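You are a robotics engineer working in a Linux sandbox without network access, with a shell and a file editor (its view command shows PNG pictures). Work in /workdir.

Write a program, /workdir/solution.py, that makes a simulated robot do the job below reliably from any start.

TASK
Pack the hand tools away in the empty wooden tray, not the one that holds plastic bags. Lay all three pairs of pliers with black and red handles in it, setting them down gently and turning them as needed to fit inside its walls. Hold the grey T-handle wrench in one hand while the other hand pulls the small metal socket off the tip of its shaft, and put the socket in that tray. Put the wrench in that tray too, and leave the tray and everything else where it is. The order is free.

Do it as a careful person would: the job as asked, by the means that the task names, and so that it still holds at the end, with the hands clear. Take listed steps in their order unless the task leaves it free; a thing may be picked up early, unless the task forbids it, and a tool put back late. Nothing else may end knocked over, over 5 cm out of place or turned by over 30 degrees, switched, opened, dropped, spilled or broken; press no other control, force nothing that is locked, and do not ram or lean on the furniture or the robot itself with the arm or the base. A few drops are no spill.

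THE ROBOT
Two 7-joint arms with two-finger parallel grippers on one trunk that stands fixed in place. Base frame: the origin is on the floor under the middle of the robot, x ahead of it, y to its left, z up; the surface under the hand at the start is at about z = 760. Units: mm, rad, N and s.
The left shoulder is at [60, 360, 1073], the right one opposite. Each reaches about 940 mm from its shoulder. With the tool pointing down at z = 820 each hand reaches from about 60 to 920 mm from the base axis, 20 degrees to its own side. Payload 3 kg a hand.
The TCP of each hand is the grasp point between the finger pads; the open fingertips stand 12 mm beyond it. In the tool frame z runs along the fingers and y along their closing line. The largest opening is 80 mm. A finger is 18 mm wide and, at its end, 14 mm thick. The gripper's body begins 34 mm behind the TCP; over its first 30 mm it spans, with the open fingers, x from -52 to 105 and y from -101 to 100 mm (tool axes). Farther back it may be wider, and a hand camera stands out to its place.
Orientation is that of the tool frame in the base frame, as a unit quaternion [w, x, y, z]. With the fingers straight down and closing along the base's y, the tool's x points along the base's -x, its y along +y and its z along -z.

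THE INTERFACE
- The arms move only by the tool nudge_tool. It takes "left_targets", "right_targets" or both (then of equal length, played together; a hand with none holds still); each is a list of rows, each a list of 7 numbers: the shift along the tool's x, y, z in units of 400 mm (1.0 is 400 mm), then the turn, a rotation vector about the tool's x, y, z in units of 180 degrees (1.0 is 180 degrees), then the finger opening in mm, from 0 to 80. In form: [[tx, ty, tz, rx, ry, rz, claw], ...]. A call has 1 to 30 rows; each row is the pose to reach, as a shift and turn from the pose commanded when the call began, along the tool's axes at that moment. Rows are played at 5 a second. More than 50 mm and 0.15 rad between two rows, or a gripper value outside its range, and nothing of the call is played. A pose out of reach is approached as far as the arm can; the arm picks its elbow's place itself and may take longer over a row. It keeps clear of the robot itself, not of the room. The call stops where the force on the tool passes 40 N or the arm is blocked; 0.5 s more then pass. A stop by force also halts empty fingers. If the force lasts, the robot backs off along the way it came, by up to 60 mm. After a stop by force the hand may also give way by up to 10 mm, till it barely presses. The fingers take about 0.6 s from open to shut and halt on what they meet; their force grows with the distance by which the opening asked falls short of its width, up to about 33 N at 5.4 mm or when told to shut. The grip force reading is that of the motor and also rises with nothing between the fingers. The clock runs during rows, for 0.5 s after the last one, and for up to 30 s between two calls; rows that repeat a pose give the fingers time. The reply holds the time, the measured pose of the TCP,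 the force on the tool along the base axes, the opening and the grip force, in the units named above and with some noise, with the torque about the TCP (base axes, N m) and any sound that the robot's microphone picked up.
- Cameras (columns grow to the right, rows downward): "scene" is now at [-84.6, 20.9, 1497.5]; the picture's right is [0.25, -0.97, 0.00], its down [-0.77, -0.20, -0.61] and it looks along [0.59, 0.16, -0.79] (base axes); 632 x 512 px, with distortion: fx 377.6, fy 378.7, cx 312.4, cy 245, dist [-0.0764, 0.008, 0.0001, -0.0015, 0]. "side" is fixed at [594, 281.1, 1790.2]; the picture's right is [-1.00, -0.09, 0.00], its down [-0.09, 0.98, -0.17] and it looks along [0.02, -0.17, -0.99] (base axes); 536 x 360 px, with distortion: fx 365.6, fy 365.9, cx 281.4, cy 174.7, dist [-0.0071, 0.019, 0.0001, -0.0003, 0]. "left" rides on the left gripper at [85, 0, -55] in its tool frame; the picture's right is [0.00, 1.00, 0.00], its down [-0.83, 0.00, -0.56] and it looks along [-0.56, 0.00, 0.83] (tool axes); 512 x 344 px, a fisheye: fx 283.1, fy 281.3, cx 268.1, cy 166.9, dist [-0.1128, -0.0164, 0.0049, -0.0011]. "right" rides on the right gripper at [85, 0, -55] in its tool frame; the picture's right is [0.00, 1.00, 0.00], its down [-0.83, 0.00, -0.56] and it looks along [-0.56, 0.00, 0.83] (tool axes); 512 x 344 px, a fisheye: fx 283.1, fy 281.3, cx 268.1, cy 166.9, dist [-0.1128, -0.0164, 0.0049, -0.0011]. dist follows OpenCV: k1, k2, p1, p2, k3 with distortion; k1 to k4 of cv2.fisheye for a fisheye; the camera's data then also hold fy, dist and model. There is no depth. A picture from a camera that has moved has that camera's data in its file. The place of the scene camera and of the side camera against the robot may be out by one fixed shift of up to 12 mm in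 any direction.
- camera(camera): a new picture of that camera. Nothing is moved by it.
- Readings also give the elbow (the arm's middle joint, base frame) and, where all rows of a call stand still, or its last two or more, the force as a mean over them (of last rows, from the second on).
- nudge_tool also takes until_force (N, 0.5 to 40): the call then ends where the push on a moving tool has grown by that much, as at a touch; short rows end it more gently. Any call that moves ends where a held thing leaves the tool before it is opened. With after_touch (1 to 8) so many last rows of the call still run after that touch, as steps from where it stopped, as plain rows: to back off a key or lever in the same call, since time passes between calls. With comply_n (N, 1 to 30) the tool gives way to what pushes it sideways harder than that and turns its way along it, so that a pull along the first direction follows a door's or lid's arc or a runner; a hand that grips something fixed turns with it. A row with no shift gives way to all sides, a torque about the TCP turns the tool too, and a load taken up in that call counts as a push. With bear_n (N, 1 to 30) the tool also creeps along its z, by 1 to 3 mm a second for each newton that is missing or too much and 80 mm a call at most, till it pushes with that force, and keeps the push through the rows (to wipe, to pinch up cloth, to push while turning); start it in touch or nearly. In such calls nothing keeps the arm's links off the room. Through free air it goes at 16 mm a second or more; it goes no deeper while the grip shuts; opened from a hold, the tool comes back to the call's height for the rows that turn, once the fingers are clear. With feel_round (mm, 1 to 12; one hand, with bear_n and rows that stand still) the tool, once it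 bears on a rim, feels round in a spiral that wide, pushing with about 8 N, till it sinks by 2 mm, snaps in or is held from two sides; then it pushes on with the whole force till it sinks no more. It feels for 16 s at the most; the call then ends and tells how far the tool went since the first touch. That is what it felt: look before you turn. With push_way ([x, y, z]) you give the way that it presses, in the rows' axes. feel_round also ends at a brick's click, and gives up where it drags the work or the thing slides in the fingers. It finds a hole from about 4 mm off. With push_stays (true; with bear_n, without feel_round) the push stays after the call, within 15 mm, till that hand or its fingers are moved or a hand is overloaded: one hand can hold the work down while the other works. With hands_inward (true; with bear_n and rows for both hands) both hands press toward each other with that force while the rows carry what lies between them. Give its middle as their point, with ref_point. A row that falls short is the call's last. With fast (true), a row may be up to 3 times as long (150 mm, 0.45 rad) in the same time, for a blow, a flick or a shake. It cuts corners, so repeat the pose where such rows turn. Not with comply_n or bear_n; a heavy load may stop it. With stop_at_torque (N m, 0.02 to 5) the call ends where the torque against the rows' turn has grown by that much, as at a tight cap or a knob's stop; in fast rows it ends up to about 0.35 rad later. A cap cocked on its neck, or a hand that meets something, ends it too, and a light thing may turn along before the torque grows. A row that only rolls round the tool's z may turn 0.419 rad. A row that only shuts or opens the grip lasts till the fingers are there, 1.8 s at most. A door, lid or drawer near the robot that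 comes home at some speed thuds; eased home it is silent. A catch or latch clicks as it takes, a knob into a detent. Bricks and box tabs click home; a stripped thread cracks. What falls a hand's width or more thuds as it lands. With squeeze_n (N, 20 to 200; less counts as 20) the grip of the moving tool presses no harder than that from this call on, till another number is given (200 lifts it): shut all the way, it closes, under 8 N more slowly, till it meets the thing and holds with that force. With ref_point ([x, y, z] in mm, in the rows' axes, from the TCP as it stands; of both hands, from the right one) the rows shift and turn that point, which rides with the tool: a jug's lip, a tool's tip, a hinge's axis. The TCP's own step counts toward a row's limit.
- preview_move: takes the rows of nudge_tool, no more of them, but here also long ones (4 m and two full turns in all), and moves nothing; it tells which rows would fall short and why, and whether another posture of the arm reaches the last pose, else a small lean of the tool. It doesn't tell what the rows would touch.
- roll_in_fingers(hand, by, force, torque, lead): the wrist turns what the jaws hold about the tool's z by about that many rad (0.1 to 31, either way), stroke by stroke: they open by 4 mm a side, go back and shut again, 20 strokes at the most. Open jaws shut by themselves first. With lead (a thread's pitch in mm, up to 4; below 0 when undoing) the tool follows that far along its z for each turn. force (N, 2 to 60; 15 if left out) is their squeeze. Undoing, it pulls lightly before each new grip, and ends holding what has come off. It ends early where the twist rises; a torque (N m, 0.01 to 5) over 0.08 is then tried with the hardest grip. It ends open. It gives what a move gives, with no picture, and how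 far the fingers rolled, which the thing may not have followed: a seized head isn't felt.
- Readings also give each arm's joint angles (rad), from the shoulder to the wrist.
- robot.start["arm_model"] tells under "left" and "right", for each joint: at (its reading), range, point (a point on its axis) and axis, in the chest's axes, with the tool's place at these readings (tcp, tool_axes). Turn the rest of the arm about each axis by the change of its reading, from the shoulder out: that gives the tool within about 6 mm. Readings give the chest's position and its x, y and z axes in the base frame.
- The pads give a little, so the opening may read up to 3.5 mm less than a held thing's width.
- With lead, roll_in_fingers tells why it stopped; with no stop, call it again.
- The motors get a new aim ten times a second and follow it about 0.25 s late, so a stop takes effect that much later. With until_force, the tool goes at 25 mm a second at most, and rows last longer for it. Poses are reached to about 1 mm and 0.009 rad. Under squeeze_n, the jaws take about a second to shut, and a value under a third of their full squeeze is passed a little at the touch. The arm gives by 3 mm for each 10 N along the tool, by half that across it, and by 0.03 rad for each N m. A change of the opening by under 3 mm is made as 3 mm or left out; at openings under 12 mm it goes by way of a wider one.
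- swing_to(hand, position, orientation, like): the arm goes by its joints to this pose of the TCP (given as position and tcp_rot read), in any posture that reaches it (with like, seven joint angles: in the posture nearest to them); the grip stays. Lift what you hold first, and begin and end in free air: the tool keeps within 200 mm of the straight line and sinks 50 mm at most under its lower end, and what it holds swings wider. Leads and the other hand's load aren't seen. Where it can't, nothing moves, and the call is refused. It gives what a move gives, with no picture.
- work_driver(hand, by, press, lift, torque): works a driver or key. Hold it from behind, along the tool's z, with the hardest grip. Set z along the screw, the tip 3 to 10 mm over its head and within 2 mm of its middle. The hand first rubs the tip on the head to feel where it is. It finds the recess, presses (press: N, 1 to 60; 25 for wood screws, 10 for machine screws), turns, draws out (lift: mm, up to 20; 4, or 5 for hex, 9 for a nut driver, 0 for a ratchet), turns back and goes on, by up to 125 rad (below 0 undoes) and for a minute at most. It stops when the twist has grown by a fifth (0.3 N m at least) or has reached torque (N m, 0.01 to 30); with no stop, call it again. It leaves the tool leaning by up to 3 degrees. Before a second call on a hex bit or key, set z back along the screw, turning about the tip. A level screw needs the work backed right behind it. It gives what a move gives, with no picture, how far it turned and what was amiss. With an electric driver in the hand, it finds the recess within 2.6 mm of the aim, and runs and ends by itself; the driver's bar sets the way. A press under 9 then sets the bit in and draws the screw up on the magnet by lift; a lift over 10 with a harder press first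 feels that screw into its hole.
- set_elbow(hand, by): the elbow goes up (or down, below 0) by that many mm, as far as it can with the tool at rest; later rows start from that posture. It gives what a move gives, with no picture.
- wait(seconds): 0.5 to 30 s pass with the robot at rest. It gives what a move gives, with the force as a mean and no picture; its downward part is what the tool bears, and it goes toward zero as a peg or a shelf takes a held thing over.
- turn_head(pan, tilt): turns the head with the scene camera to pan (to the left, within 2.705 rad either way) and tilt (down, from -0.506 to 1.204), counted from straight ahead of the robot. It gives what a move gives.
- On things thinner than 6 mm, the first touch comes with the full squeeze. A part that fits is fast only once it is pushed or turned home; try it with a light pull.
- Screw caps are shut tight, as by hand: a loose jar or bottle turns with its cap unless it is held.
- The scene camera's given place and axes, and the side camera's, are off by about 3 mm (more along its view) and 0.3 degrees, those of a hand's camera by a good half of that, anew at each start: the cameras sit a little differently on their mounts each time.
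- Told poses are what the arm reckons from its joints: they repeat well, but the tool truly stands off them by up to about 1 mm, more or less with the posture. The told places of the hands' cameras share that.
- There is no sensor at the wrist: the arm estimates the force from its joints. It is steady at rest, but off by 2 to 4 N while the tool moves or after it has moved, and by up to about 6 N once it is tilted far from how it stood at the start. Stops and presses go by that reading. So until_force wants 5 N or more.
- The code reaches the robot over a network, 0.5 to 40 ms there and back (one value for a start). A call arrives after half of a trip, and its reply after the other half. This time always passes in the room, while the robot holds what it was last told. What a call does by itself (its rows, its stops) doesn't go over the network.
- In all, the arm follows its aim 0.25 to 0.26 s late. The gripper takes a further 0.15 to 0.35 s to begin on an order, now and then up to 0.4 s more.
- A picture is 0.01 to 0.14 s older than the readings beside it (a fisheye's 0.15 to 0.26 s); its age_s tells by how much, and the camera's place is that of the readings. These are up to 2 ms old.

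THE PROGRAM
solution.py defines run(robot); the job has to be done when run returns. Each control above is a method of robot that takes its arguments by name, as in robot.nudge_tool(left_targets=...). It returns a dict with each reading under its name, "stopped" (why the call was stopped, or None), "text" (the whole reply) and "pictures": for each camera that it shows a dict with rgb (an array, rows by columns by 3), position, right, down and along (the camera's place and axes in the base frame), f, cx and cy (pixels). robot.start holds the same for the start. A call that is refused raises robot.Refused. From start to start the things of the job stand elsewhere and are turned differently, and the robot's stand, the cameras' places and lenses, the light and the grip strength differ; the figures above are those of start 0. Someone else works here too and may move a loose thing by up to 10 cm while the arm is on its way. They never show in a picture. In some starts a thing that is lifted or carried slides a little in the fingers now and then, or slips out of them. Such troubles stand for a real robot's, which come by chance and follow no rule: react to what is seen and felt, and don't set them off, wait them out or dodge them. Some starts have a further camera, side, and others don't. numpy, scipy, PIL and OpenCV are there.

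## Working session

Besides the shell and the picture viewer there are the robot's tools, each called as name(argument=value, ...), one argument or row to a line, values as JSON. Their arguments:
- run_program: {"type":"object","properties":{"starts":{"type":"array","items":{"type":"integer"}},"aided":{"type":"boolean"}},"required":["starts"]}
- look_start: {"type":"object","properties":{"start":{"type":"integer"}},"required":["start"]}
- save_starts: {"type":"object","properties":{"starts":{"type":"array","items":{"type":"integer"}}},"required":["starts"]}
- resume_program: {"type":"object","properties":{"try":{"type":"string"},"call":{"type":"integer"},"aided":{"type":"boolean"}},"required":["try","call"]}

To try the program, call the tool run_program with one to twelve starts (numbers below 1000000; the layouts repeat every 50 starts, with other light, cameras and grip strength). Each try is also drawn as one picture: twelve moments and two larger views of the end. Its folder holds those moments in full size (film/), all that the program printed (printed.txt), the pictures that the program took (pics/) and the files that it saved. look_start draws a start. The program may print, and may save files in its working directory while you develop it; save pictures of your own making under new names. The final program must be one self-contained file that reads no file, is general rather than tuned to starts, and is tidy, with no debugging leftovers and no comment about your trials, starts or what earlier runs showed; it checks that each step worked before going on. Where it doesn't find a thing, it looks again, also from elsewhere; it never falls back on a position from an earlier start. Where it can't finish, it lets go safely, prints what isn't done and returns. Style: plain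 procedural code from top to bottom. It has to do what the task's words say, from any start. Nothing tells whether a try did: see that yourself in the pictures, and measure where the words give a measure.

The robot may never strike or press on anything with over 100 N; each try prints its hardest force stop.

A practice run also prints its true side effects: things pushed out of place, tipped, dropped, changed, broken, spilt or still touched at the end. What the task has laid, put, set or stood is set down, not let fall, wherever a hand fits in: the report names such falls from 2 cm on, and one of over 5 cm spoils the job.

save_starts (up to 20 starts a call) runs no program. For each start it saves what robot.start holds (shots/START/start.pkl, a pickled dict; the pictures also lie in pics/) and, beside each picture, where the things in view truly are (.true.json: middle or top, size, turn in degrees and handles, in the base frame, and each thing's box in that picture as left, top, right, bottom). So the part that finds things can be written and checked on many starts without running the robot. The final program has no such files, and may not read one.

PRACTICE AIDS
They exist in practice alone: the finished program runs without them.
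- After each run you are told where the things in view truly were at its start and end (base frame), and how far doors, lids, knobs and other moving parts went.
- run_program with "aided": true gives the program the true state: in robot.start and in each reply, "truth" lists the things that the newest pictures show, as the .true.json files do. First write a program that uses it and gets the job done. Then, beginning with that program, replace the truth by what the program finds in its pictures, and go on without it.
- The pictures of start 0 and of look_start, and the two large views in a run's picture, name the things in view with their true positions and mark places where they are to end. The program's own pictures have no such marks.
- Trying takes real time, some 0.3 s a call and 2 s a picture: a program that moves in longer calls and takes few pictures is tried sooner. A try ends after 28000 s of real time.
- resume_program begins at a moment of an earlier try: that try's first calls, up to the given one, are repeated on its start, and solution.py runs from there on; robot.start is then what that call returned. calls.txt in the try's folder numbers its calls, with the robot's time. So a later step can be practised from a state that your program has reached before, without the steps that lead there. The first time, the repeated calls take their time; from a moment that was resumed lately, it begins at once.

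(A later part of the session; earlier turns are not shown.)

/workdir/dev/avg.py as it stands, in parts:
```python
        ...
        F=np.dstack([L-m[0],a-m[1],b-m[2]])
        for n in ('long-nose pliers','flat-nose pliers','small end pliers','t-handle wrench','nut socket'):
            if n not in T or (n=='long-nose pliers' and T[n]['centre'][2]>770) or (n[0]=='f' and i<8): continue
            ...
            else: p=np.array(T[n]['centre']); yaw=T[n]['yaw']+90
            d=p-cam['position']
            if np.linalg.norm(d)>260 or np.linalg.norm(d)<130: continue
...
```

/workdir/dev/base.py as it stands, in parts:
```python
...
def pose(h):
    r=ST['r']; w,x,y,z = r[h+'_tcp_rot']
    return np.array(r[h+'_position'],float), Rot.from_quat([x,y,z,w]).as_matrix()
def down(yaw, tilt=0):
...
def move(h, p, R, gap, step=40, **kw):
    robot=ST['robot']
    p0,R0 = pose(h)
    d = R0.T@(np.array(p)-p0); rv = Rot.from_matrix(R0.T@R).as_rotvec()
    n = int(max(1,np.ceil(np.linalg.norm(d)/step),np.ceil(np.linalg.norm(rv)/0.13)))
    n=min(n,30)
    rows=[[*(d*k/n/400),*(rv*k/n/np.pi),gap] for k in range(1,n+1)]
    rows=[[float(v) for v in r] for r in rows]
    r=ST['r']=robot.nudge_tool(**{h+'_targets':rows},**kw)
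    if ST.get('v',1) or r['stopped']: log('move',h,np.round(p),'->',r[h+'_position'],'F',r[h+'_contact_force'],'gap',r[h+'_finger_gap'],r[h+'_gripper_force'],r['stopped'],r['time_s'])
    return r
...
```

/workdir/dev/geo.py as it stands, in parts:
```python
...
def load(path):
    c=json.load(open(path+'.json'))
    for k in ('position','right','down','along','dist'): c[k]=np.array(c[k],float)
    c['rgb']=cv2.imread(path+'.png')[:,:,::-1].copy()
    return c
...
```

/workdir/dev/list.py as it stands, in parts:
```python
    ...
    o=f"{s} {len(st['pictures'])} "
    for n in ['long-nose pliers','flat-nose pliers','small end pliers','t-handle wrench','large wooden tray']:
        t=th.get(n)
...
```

View /workdir/dev/v.png

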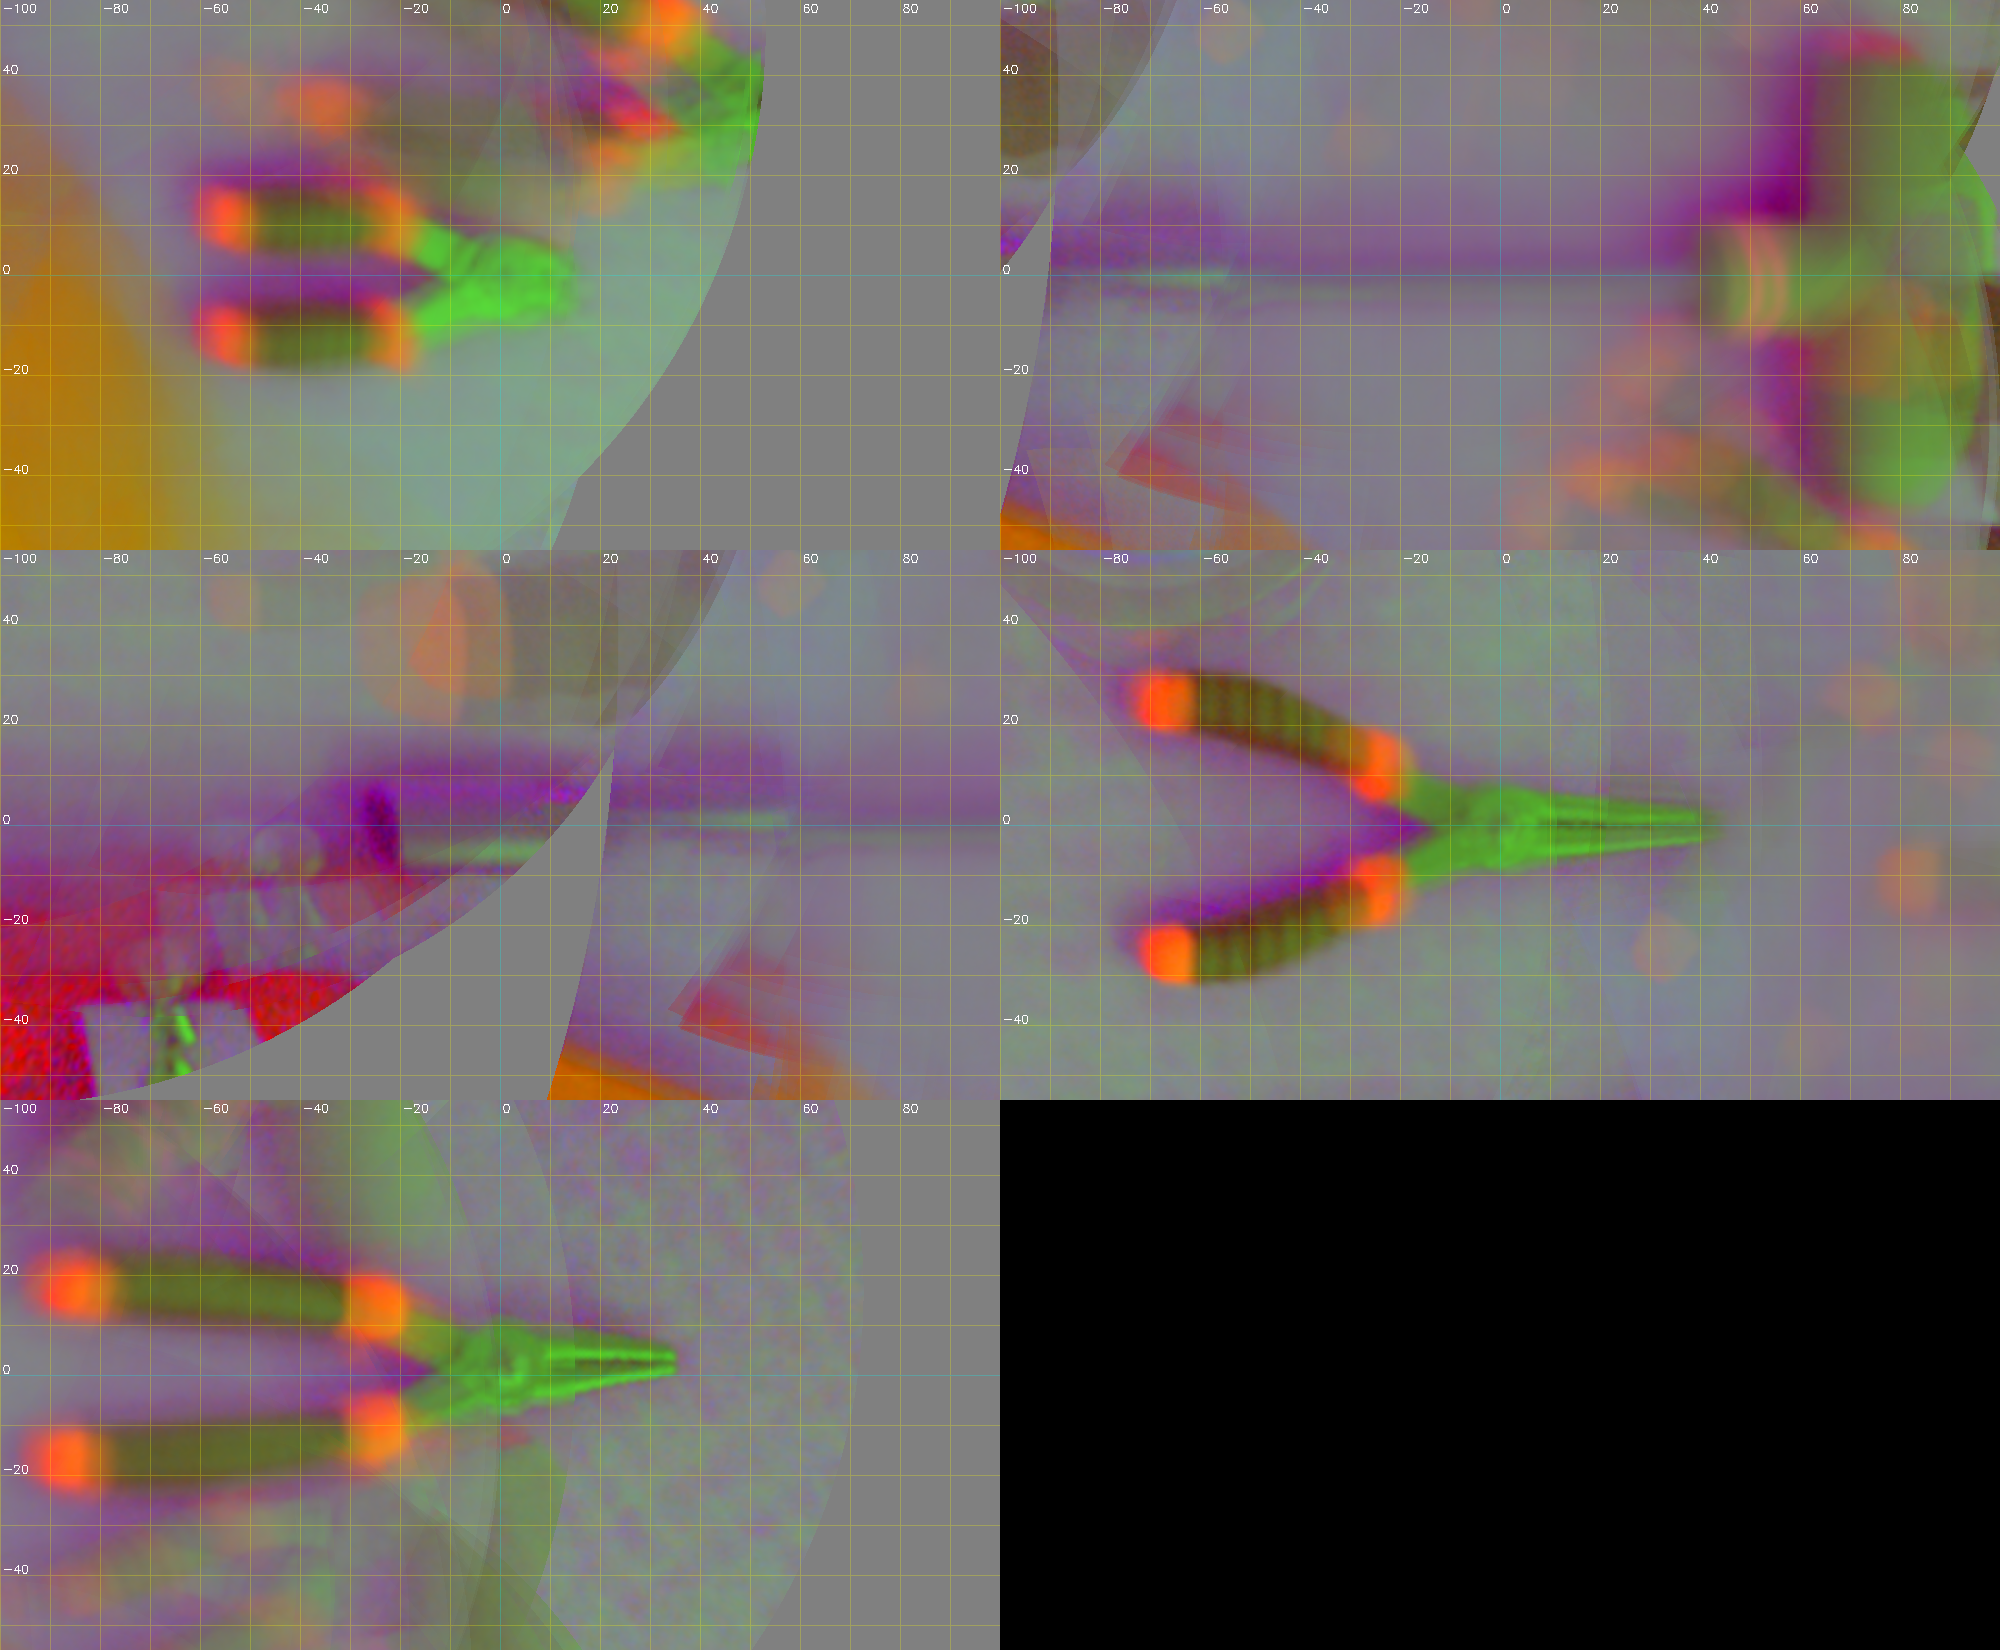

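```bash
cd /workdir; cat > dev/p1.py <<'E'
import cv2
import numpy as np
from scipy.spatial.transform import Rotation

RNG = np.random.default_rng(1)
TABLE = 760.0
FLOOR = TABLE + 4
RIM = TABLE + 50
TRAY_IN = np.array([153.0, 75.5])
WALL = 7.0
LONG, FLAT, SMALL = "long-nose pliers", "flat-nose pliers", "small pliers"
WRENCH, SOCKET, TRAY = "wrench", "socket", "tray"
PLIERS = (LONG, FLAT, SMALL)
RED, GREY, RING, STEEL, LIGHT = range(5)


# ---------------------------------------------------------------- shapes
# A pose is [x, y, z, yaw, pitch, roll, hinge opening]. A shape has edge probes
# (centre, direction of the edge, radius, colour, hinge side, weight) for the
# pictures and balls (centre, radius, hinge side) for clearances.

def edge(x, y, outward, radius, colour, side=0, weight=1.0, z=0.0):
    return [x, y, z, -np.sin(outward), np.cos(outward), 0, radius, colour, side, weight]


def rod(x, y, along, radius, colour, side=0, weight=1.0):
    return [edge(x, y, along + s * np.pi / 2, radius, colour, side, weight) for s in (1, -1)]


def pliers_shape(handle, collar, tip, jaw):
    hx, hy = np.array(handle, float).T
    probes, balls = [], [[0, 0, 0, 8.5, 0]]
    for s in (1, -1):
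        def at(x):
            y, y2 = np.interp([x, x - 2], hx, hy)
            return x, s * y, np.arctan2(s * (y2 - y), -2)
        for x in np.linspace(collar[0] - 5, tip[1] + 5, 4):
            probes += rod(*at(x), 5.9, GREY, s)
        probes += rod(*at(-15), 4.2, GREY, s)
        for span, radius in ((collar, 6.6), (tip, 5.8)):
            probes += rod(*at(np.mean(span)), radius, RED, s, 1.5)
        for x, turn in ((collar[0], 0), (collar[1], np.pi), (tip[1], np.pi)):
            x, y, along = at(x)
            probes.append(edge(x, y, along + turn, 0, RED, s, 1.5, z=4.5))
        probes.append(edge(*at(tip[0] + 4.5), 4.5, RED, s, 1.5))
        probes.append(edge(0, 0, s * np.pi / 2, 8.5, GREY))
        for x in (0.5 * jaw + 5, jaw - 3):
            probes.append(edge(x, 0, -s * np.pi / 2, 7.5 - 0.122 * x, GREY, s))
        probes.append(edge(jaw - 2, -s * 1.5, 0, 2, GREY, s, 0.5))
        balls += [[*at(x)[:2], 0, 6.2, s] for x in np.arange(tip[0] + 5, -12, 6.0)]
        balls += [[x, -s * 2, 0, 5.5 - 0.1 * x, s] for x in np.arange(jaw - 3, 6, -6.0)]
    return {"probes": np.array(probes, "f4"), "balls": np.array(balls, "f4"), "rest": 7.4,
            "marks": [(np.mean(span), s * np.interp(np.mean(span), hx, hy), 0, s)
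                      for span in (collar, tip) for s in (1, -1)]}


def wrench_shape():
    probes, balls = rod(-6, 0, 0, 11.3, GREY) + rod(8, 0, 0, 11.3, GREY), []
    for y in (-38, -28, -19, 19, 28, 38):
        probes += rod(28.5, y, np.pi / 2, 14.5 - 0.0021 * y * y, GREY)
    probes += [edge(28.5, y, 0, 14.5, GREY) for y in (-7, 7)]
    probes += [edge(28.5, s * 39, s * np.pi / 2, 8, GREY) for s in (1, -1)]
    probes += [edge(0, y, out, 3.5, RING, 0, 1.5, z) for y, z in ((-6, 9.5), (0, 11), (6, 9.5))
               for out in (0, np.pi)]
    for x in np.linspace(-25, -128, 8):
        probes += rod(x, 0, 0, 3.8, STEEL, 0, 0.7)
    balls += [[28.5, y, 0, 14.5 - 0.0021 * y * y, 0] for y in np.linspace(-39, 39, 11)]
    balls += [[x, 0, 0, 11.3, 0] for x in (-3, 4, 11)]
    balls += [[x, 0, 0, 4, 0] for x in np.linspace(-135, -16, 16)]
    return {"probes": np.array(probes, "f4"), "balls": np.array(balls, "f4"), "rest": 13.5,
            "marks": [(0, 0, 10, 0)]}


def socket_shape():
    probes = [edge(-19, 0, np.pi, 4, STEEL, 0, 2), edge(18, 0, 0, 4, STEEL)]
    for x, radius in ((-17, 8), (-10, 8), (-3, 8), (4, 8), (15, 6.5)):
        probes += rod(x, 0, 0, radius, STEEL)
    balls = [[x, 0, 0, 8.3, 0] for x in (-15, -5, 5, 15)]
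    return {"probes": np.array(probes, "f4"), "balls": np.array(balls, "f4"), "rest": 8.5,
            "marks": [(0, 0, 0, 0)]}


def tray_shape():
    a, b = TRAY_IN + WALL / 2
    probes = []
    for s in (1, -1):
        for x in np.linspace(-a + 8, a - 8, 16):
            probes += rod(x, s * b, 0, WALL / 2, LIGHT)
        for y in np.linspace(-b + 8, b - 8, 10):
            probes += rod(s * a, y, np.pi / 2, WALL / 2, LIGHT)
    return {"probes": np.array(probes, "f4")}


SHAPES = {
    LONG: pliers_shape([(-75, 25.2), (-63, 24.8), (-55, 23.8), (-45, 20.8), (-25, 12.3), (0, -1)],
                       (-29.5, -20.5), (-73, -63), 41.5),
    FLAT: pliers_shape([(-96, 17.6), (-74, 17.4), (-50, 15), (-25.5, 11.8), (0, -1)],
                       (-32, -19.5), (-94, -81), 33),
    SMALL: pliers_shape([(-62, 12), (-39, 12), (-22.5, 11), (0, -1)],
                        (-25.5, -19.5), (-60, -52.5), 12),
    WRENCH: wrench_shape(), SOCKET: socket_shape(), TRAY: tray_shape()}


def placed(points, side, poses, shift=True):
    """Points of a shape in the base frame, for each of several poses."""
    poses = np.atleast_2d(poses).astype("f4")
    x, y, z = np.asarray(points, "f4").T
    turn = -0.5 * poses[:, 6:7] * side
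    c, s = np.cos(turn), np.sin(turn)
    x, y = c * x - s * y, s * x + c * y
    (cy, cp, cr), (sy, sp, sr) = np.cos(poses.T[3:6, :, None]), np.sin(poses.T[3:6, :, None])
    y, z = cr * y - sr * z, sr * y + cr * z
    x, z = cp * x + sp * z, cp * z - sp * x
    out = np.stack([cy * x - sy * y, sy * x + cy * y, z], -1)
    return out + poses[:, None, :3] if shift else out


def balls_of(name, pose):
    balls = SHAPES[name]["balls"]
    return placed(balls[:, :3], balls[:, 4], pose)[0], balls[:, 3]


# ---------------------------------------------------------------- pictures

def project(view, points):
    q = (np.asarray(points, "f4") - view["eye"]) @ view["axes"]
    x, y, z = q[..., 0], q[..., 1], q[..., 2]
    k = view["dist"]
    r = np.sqrt(x * x + y * y) + 1e-6
    t = np.minimum(np.arctan2(r, z), 1.3)
    t2 = t * t
    scale = t * (1 + t2 * (k[0] + t2 * (k[1] + t2 * (k[2] + t2 * k[3])))) / r
    return view["f"] * x * scale + view["cx"], view["fy"] * y * scale + view["cy"]


def back_project(view, pixels, z):
    matrix = np.array([[view["f"], 0, view["cx"]], [0, view["fy"], view["cy"]], [0, 0, 1]])
    flat = cv2.fisheye.undistortPoints(np.array(pixels, float).reshape(-1, 1, 2), matrix,
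                                       np.array(view["dist"]))[:, 0]
    rays = np.c_[flat, np.ones(len(flat))] @ view["axes"].T
    return view["eye"] + rays * ((z - view["eye"][2]) / np.minimum(rays[:, 2:], -0.05))


def sample(image, u, v):
    return cv2.remap(image, np.atleast_2d(u), np.atleast_2d(v), cv2.INTER_LINEAR)


def make_view(picture, tcp, rot, gap):
    """Colour maps of a hand camera's picture, taken relative to the cloth's colour."""
    view = {key: float(picture[key]) for key in ("f", "fy", "cx", "cy")}
    view["dist"] = [float(k) for k in picture["dist"]]
    view["eye"] = np.array(picture["position"], "f4")
    view["axes"] = np.array([picture["right"], picture["down"], picture["along"]], "f4").T
    rgb = cv2.GaussianBlur(picture["rgb"].astype("f4"), (0, 0), 0.7)
    rows, cols = np.indices(rgb.shape[:2])
    clear = (np.hypot(cols - view["cx"], rows - view["cy"]) < 0.9 * view["f"]).astype("f4")
    parts = [[(x, y, -36) for x in (-25, 25) for y in np.linspace(-104, 104, 9)]]
    for s in (1, -1):
        for (z0, a0, b0), (z1, a1, b1) in (((13, -1, 15), (-7, -1, 15)), ((-7, 3, 15), (-40, 7, 30))):
            parts.append([(x, s * (gap / 2 + y), z) for x in (-11, 11)
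                          for y, z in ((a0, z0), (b0, z0), (a1, z1), (b1, z1))])
    for part in parts:
        pixels = np.stack(project(view, tcp + np.array(part) @ rot.T), -1)
        cv2.fillConvexPoly(clear, cv2.convexHull(pixels.astype("i4")), 0)
    log = np.log(rgb + 8)
    light, a, b = log.mean(2), log[..., 0] - log[..., 1], log[..., 1] - log[..., 2]
    warm = (clear > 0) & (a > 0.03) & (b > 0.03) & (a < 0.35) & (b < 0.35)
    warm = warm if warm.sum() > 500 else clear > 0
    a, b = a - np.median(a[warm]), b - np.median(b[warm])
    red = np.clip(np.minimum((a - 0.07) / 0.25, (a + b + 0.08) / 0.15), 0, 1)
    grey = np.clip(np.minimum(-(a + b) / 0.24, (0.05 - a) / 0.12), 0, 1)
    smooth = cv2.GaussianBlur(np.dstack([a, b]), (0, 0), 1.2)
    steel = -np.clip(smooth.sum(2), -0.2, 0.1) / 0.15 - light / 0.9
    view["maps"] = np.vstack([red, grey, a / 0.2, steel, light / 0.25]).astype("f4")
    view["bare"] = (np.hypot(smooth[..., 0], 0.8 * smooth[..., 1]) < 0.06).astype("f4")
    view["clear"] = clear
    return view


def match(name, poses, views, step=1.5, least=0.7):
    """How well the outline at each pose agrees with the views, from 0 to 1."""
    probes = SHAPES[name]["probes"]
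    radius, colour, side, weight = probes[:, 6:].T
    centres = placed(probes[:, :3], side, poses)
    along = placed(probes[:, 3:6], side, poses, shift=False)
    got, seen = 0, 0
    for view in views:
        out = np.cross(view["eye"] - centres, -along)
        out /= np.sqrt((out * out).sum(-1, keepdims=True)) + 1e-6
        inner = np.where(radius > 0, np.maximum(radius - step, 0), -min(step, 2.5))
        values, visible = [], weight
        for reach in (inner, radius + step):
            u, v = project(view, centres + out * reach[:, None])
            visible = visible * (sample(view["clear"], u, v) > 0.99)
            values.append(sample(view["maps"], u, v + colour * len(view["clear"])))
        got = got + (np.clip(values[0] - values[1], -1, 1) * visible).sum(1)
        seen = seen + visible.sum(1)
    return got / np.maximum(seen, least * len(views) * weight.sum())


def refine(name, pose, views, spread, rounds=14, least=0.7):
    """Climbs from a rough pose to the best match nearby."""
    pose, spread = np.array(pose, float), np.array(spread, float)
    cloud = RNG.normal(size=(150, 7)) * spread
    for k in range(rounds):
        poses = pose + cloud
        poses[0] = pose
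        poses[:, 6] = np.clip(poses[:, 6], 0, 0.56)
        scores = match(name, poses, views, 3.0 if k < rounds // 3 else 1.8, least)
        scores -= 0.1 * np.abs(poses[:, 4:6]).sum(1)
        best = poses[np.argsort(-scores)[:20]]
        offsets, pose = best - pose, best[:8].mean(0)
        cloud = RNG.normal(size=(150, 20)) @ offsets / 20 ** 0.5 + RNG.normal(size=(150, 7)) * spread * 0.06
    return pose, float(match(name, pose, views, 2.2, least)[0])


def spots(view, colour, size, count):
    """Pixels where a colour map stands out from its surroundings."""
    image = np.split(view["maps"], 5)[colour]
    blob = cv2.GaussianBlur(image, (0, 0), size) - cv2.GaussianBlur(image, (0, 0), 3 * size)
    peak = (blob == cv2.dilate(blob, np.ones((7, 7)))) & (view["clear"] > 0) & (blob > 0.12)
    rows, cols = np.nonzero(peak)
    order = np.argsort(-blob[rows, cols])[:count]
    return np.c_[cols[order], rows[order]]


def guesses(name, views, count=4):
    """Rough poses, from trying each turn of the shape on each spot of its colour."""
    shape, found = SHAPES[name], []
    marks = np.array(shape["marks"], "f4")
    for view in views:
        pixels = spots(view, STEEL, 4.0, 60) if name == SOCKET else spots(view, RING, 1.8, 30)
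        if not len(pixels):
            continue
        turns = np.array([[0, 0, 0, yaw, 0, 0, opening] for yaw in np.radians(np.arange(0, 360, 8))
                          for opening in ((0, 0.25, 0.5) if name in PLIERS else (0,))])
        offsets = placed(marks[:, :3], marks[:, 3], turns).reshape(-1, 3)
        points = back_project(view, pixels, TABLE + shape["rest"] + marks[0, 2] + 5)
        poses = np.tile(np.repeat(turns, len(marks), 0), (len(points), 1))
        poses[:, :3] = (points[:, None] - offsets).reshape(-1, 3)
        scores = match(name, poses, [view], 3.5)
        for _ in range(count):
            pose = poses[np.argmax(scores)]
            scores[(np.linalg.norm(poses[:, :2] - pose[:2], axis=1) < 12) & (np.cos(poses[:, 3] - pose[3]) > 0.96)] = -1
            middle = balls_of(name, pose)[0].mean(0)
            ray = (view["eye"] - middle) / (view["eye"][2] - middle[2])
            column = np.tile(pose, (24, 1))
            column[:, :3] += np.arange(-9, 63, 3)[:, None] * ray
            height_scores = match(name, column, views, 3.5)
            found.append((height_scores.max(), column[np.argmax(height_scores)]))
    return [pose for _, pose in sorted(found, key=lambda item: -item[0])[:count]]


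def hide(view, name, pose):
    """A copy of the view in which a thing that is accounted for no longer counts."""
    centres, radii = balls_of(name, pose)
    u, v = project(view, centres)
    sizes = view["f"] * (radii - 1) / np.linalg.norm(centres - view["eye"], axis=1)
    clear = view["clear"].copy()
    for a, b, size in zip(u, v, sizes):
        cv2.circle(clear, (int(a), int(b)), int(size + 0.5), 0, -1)
    return dict(view, clear=clear)


def spread_of(name, size=1.0):
    return size * np.array([3, 3, 3, 0.06, 0.05, 0.0 if name == SOCKET else 0.05, 0.08 if name in PLIERS else 0])


def find_things(names, views):
    """Fits the things one by one, the plainest first, so that none is counted twice."""
    found = {}
    fits = {name: [refine(name, pose, views, spread_of(name)) for pose in guesses(name, views)] for name in names}
    while any(fits.values()):
        name, pose, score = max(((n, *fit) for n in fits for fit in fits[n]), key=lambda item: item[2] - 2 * (item[0] == SOCKET))
        found[name] = (pose, score)
        del fits[name]
        if score < 0.25:
            continue
        views = [hide(view, name, pose) for view in views]
        for other in fits:
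            fits[other] = [refine(other, p, views, spread_of(other, 0.6), 8) if np.linalg.norm(p[:2] - pose[:2]) < 150 and abs(match(other, p, views, 2.2)[0] - s) > 0.02 else (p, s) for p, s in fits[other]]
    return found
E
cat > dev/tp.py <<'E'
import sys,pickle,glob,time; sys.path.insert(0,'dev')
from p1 import *
TN={LONG:'long-nose pliers',FLAT:'flat-nose pliers',SMALL:'small end pliers',WRENCH:'t-handle wrench',SOCKET:'nut socket',TRAY:'large wooden tray'}
def tpose(truth,name):
    T={t['name']:t for t in truth if 'centre' in t}; n=TN[name]
    if n not in T: return None
    t=T[n]; yaw=np.radians(t['yaw'])
    if name in PLIERS:
        if n+' handle' not in T: return None
        h=T[n+' handle']; o=np.radians(h['now'])
        return np.array([*h['pivot'],yaw-o/2*np.sign(-h['axis'][2]),np.radians(t['tilt']),0,o])
    yaw+=np.pi/2; p=np.array(t['centre'])
    if name==WRENCH: p=p+48*np.array([np.cos(yaw),np.sin(yaw),0.03])
    if name==TRAY: p[2]=RIM
    return np.array([*p,yaw,0,0,0])
def mk(c,cam,rd):
    w,x,y,z=rd[c+'_tcp_rot']
    return make_view(cam,np.array(rd[c+'_position']),Rotation.from_quat([x,y,z,w]).as_matrix(),rd[c+'_finger_gap'])
def err(p,t):
    if t is None: return 'no truth'
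    d=p-t; d[3]=(d[3]+np.pi)%(2*np.pi)-np.pi
    return '[%.1f %.1f %.1f] y%.0f p%.0f r%.0f o%.0f'%(*d[:3],*np.degrees([d[3],p[4],p[5],d[6]]))
def draw(rgb,view,found,z=2):
    im=cv2.resize(np.clip(rgb*1.3*(0.5+0.5*view['clear'][...,None]),0,255).astype('u1'),None,fx=z,fy=z,interpolation=cv2.INTER_CUBIC)
    for i,(n,(p,s)) in enumerate(found.items()):
        pr=SHAPES[n]['probes']; c=placed(pr[:,:3],pr[:,8],p)[0]; d=placed(pr[:,3:6],pr[:,8],p,False)[0]
        o=np.cross(view['eye']-c,-d); o/=np.linalg.norm(o,axis=1,keepdims=True)
        u,v=project(view,c+o*pr[:,6:7]); col={LONG:(0,255,0),FLAT:(0,255,255),SMALL:(255,255,0),WRENCH:(255,0,255),SOCKET:(255,255,255),TRAY:(0,128,255)}[n]
        for a,b in zip(u,v): cv2.circle(im,(int((a+.5)*z),int((b+.5)*z)),1,col,-1)
        cv2.putText(im,'%s %.2f'%(n[:5],s),(5,15+15*i),0,.5,col)
    return im
if __name__=='__main__':
    ims=[]
    for s in (1,16,46):
        P=pickle.load(open(f'runs/008_start{s}/pics.pkl','rb'))
        for idx in ((1,4),(4,6)):
            V=[mk(P[i][0],P[i][1],P[i][3]) for i in idx]; t=time.time()
            f=find_things(PLIERS+(WRENCH,SOCKET),V)
            print(s,idx,round(time.time()-t,1))
            for n,(p,sc) in f.items(): print('   ',n,round(sc,2),err(p,tpose(P[idx[0]][2]+P[idx[1]][2],n)))
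            if s!=46: ims.append(draw(P[idx[1]][1]['rgb'],V[1],f))
    cv2.imwrite('dev/v.png',np.vstack([np.hstack(ims[:2]),np.hstack(ims[2:])])[:,:,::-1])
E
python3 dev/tp.py
```

```text
1 (1, 4) 1.3
    small pliers 0.74 [-1.9 -0.7 0.5] y-1 p-0 r0 o0
    wrench 0.66 [-9.3 -2.0 11.5] y-0 p-1 r-2 o0
    long-nose pliers 0.62 [-5.4 0.6 6.0] y-2 p2 r-1 o0
    flat-nose pliers 0.6 [-1.7 1.3 3.3] y0 p-1 r1 o0
    socket 0.63 [142.4 -362.2 -1.4] y55 p-0 r0 o0
1 (4, 6) 1.3
    small pliers 0.79 [-3.7 0.9 4.6] y-1 p-0 r3 o0
    wrench 0.73 [-4.9 -0.7 5.6] y-0 p-2 r-2 o0
    long-nose pliers 0.65 [-2.9 0.9 3.8] y-1 p1 r0 o0
    flat-nose pliers 0.69 [-2.1 1.4 3.5] y0 p-1 r1 o0
    socket 0.64 [143.9 -91.2 5.1] y-4 p14 r0 o0
16 (1, 4) 1.2
    small pliers 0.54 [7.4 0.3 -3.7] y0 p-4 r4 o0
    wrench 0.39 [7.1 3.1 -7.3] y0 p0 r0 o0
    flat-nose pliers 0.39 [9.7 2.2 -7.6] y1 p-0 r-0 o0
    long-nose pliers 0.33 [11.7 -0.4 -8.2] y-2 p-2 r-4 o3
    socket 0.6 [144.6 -336.6 5.8] y53 p0 r0 o0
16 (4, 6) 1.2
    wrench 0.67 [-0.8 -0.5 3.2] y-0 p-3 r-2 o0
    long-nose pliers 0.51 [1.6 1.5 2.6] y1 p0 r1 o0
    small pliers 0.53 [-0.3 -1.0 3.1] y-2 p2 r-0 o0
    flat-nose pliers 0.48 [2.6 2.4 0.8] y1 p-6 r-1 o0
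    socket 0.63 [179.5 -321.8 -10.8] y67 p-4 r0 o0
46 (1, 4) 1.3
    small pliers 0.71 [1.6 -0.4 4.0] y-1 p-0 r-0 o0
    long-nose pliers 0.61 [1.7 -0.6 5.0] y-1 p-1 r0 o1
    flat-nose pliers 0.66 [1.8 0.5 5.0] y1 p-0 r1 o0
    wrench 0.6 [-3.1 -1.6 8.6] y2 p-2 r-0 o0
    socket 0.69 [147.7 -367.0 -3.1] y54 p0 r0 o0
46 (4, 6) 1.2
    small pliers 0.74 [2.0 -0.8 4.4] y-0 p-0 r3 o0
    wrench 0.69 [-0.7 -3.8 6.6] y-1 p-2 r-3 o0
    long-nose pliers 0.65 [2.9 -0.8 3.9] y-1 p0 r-1 o0
    flat-nose pliers 0.68 [3.7 -0.5 3.1] y0 p-1 r0 o0
    socket 0.59 [174.5 -311.9 -1.9] y71 p-8 r0 o0
```

```bash
cd /workdir; ls -la . dev; cat dev/geo.py; cat dev/base.py
```

```text
.:
total 36
drwxr-xr-x  7 agent agent 4096 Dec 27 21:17 .
drwxr-xr-x 22 root  root  4096 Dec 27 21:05 ..
drwxr-xr-x  2 agent agent 4096 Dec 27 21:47 dev
drwxr-xr-x  2 agent agent 4096 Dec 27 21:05 pics
drwxr-xr-x  9 agent agent 4096 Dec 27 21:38 runs
drwxr-xr-x 52 agent agent 4096 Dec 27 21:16 shots
-rw-r--r--  1 agent agent 4097 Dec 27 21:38 solution.py
drwxr-xr-x  3 agent agent 4096 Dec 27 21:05 start0

dev:
total 67840
drwxr-xr-x 2 agent agent     4096 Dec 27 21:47 .
drwxr-xr-x 7 agent agent     4096 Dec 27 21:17 ..
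-rw-r--r-- 1 agent agent     1944 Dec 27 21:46 avg.py
-rw-r--r-- 1 agent agent 13200128 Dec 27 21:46 avg_flat.npy
-rw-r--r-- 1 agent agent 13200128 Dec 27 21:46 avg_long.npy
-rw-r--r-- 1 agent agent 13200128 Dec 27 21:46 avg_nut .npy
-rw-r--r-- 1 agent agent 13200128 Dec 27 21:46 avg_smal.npy
-rw-r--r-- 1 agent agent 13200128 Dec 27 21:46 avg_t-ha.npy
-rw-r--r-- 1 agent agent     1883 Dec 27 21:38 base.py
-rw-r--r-- 1 agent agent     2665 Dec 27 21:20 geo.py
-rw-r--r-- 1 agent agent      779 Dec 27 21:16 list.py
-rw-r--r-- 1 agent agent    13671 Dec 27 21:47 p1.py
-rw-r--r-- 1 agent agent     2429 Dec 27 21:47 tp.py
-rw-r--r-- 1 agent agent  3410238 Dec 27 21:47 v.png
import numpy as np, cv2, json, pickle
def project(cam, P):
    q = np.asarray(P, float) - cam['position']
    x, y, z = q @ cam['right'], q @ cam['down'], q @ cam['along']
    k = cam['dist']
    if cam['model'] == 'fisheye':
        r = np.hypot(x, y) + 1e-9
        t = np.arctan2(r, z); t2=t*t
        s = t * (1 + t2*(k[0] + t2*(k[1] + t2*(k[2] + t2*k[3])))) / r
        u, v, ok = x*s, y*s, t < 1.2
    else:
        ok = z > 1
        z = np.where(ok, z, 1)
        a, b = x/z, y/z; r2 = a*a+b*b
        s = 1 + r2*(k[0] + r2*(k[1] + r2*k[4]))
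        u = a*s + 2*k[2]*a*b + k[3]*(r2+2*a*a); v = b*s + k[2]*(r2+2*b*b) + 2*k[3]*a*b
        ok &= r2 < 2.5
    return cam['f']*u + cam['cx'], cam['fy']*v + cam['cy'], ok
def ortho(cam, c, z, half=(100,100), res=0.25, yaw=0):
    # picture: columns = along direction yaw, rows = minus left normal (x right, y up)
    a = np.arange(-half[0], half[0], res); b = np.arange(half[1], -half[1], -res)
    A, B = np.meshgrid(a, b); cs, sn = np.cos(np.radians(yaw)), np.sin(np.radians(yaw))
    P = np.stack([c[0]+A*cs-B*sn, c[1]+A*sn+B*cs, np.full_like(A, z)], -1)
    u, v, ok = project(cam, P)
    im = cv2.remap(cam['rgb'], u.astype('f4'), v.astype('f4'), cv2.INTER_CUBIC)
    im[~ok] = 0
    return im
def grid(im, half, res, step=10):
    im = im.copy(); ov=im.copy()
    for a in range(-(half[0]//step)*step, half[0], step):
        x=int(round((a+half[0])/res)); cv2.line(ov,(x,0),(x,im.shape[0]),(0,255,255) if a==0 else (255,255,0),1)
        if a%(2*step)==0: cv2.putText(im,str(a),(x+2,12),0,0.4,(255,255,255)); cv2.putText(ov,str(a),(x+2,12),0,0.4,(255,255,255))
    for b in range(-(half[1]//step)*step, half[1], step):
        y=int(round((half[1]-b)/res)); cv2.line(ov,(0,y),(im.shape[1],y),(0,255,255) if b==0 else (255,255,0),1)
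        if b%(2*step)==0: cv2.putText(im,str(b),(2,y-2),0,0.4,(255,255,255)); cv2.putText(ov,str(b),(2,y-2),0,0.4,(255,255,255))
    return cv2.addWeighted(im,0.75,ov,0.25,0)
def load(path):
    c=json.load(open(path+'.json'))
    for k in ('position','right','down','along','dist'): c[k]=np.array(c[k],float)
    c['rgb']=cv2.imread(path+'.png')[:,:,::-1].copy()
    return c
def save(im,name='dev/v.png',gain=1):
    cv2.imwrite(name,np.clip(im[:,:,::-1].astype('f4')*gain,0,255).astype('u1'))
def plane(cam, o, ex, ey, half, res):
    a = np.arange(-half[0], half[0], res); b = np.arange(half[1], -half[1], -res)
    A, B = np.meshgrid(a, b)
    P = np.array(o,float)+A[...,None]*np.array(ex,float)+B[...,None]*np.array(ey,float)
    u, v, ok = project(cam, P)
    im = cv2.remap(cam['rgb'], u.astype('f4'), v.astype('f4'), cv2.INTER_CUBIC)
    im[~ok] = 0
    return im
import numpy as np, pickle
from scipy.spatial.transform import Rotation as Rot
ST={}
def pose(h):
    r=ST['r']; w,x,y,z = r[h+'_tcp_rot']
    return np.array(r[h+'_position'],float), Rot.from_quat([x,y,z,w]).as_matrix()
def down(yaw, tilt=0):
    return (Rot.from_euler('z', yaw, degrees=True)*Rot.from_euler('y',180,degrees=True)*Rot.from_euler('y',tilt,degrees=True)).as_matrix()
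def move(h, p, R, gap, step=40, **kw):
    robot=ST['robot']
    p0,R0 = pose(h)
    d = R0.T@(np.array(p)-p0); rv = Rot.from_matrix(R0.T@R).as_rotvec()
    n = int(max(1,np.ceil(np.linalg.norm(d)/step),np.ceil(np.linalg.norm(rv)/0.13)))
    n=min(n,30)
    rows=[[*(d*k/n/400),*(rv*k/n/np.pi),gap] for k in range(1,n+1)]
    rows=[[float(v) for v in r] for r in rows]
    r=ST['r']=robot.nudge_tool(**{h+'_targets':rows},**kw)
    if ST.get('v',1) or r['stopped']: log('move',h,np.round(p),'->',r[h+'_position'],'F',r[h+'_contact_force'],'gap',r[h+'_finger_gap'],r[h+'_gripper_force'],r['stopped'],r['time_s'])
    return r
def shot(c):
    return ST['robot'].camera(camera=c)
def begin(robot):
    ST['robot']=robot; ST['r']=robot.start
def truth(c, names=None):
    r=shot(c); T={}
    for t in r['truth']:
        if any(k in t['name'] for k in ('pliers','wrench','socket','tray')):
            if 'top' in t: continue
            T[t['name']]=t
            if names and any(t['name'].startswith(n) for n in names): log('   ',t['name'],t['centre'],t.get('yaw'),t.get('tilt'),t.get('foot_top_z'),t.get('pivot'),t.get('now'),t.get('axis'))
    return T
def u(a): return np.array([np.cos(np.radians(a)),np.sin(np.radians(a)),0])
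def log(*a):
    print(*a,file=open('log.txt','a'))
DATA=[]
def shot(c):
    r=ST['robot'].camera(camera=c)
    DATA.append((c,r['pictures'][c],r.get('truth'),{k:v for k,v in ST['r'].items() if k.startswith(c)}))
    pickle.dump(DATA,open('pics.pkl','wb'))
    return r
```

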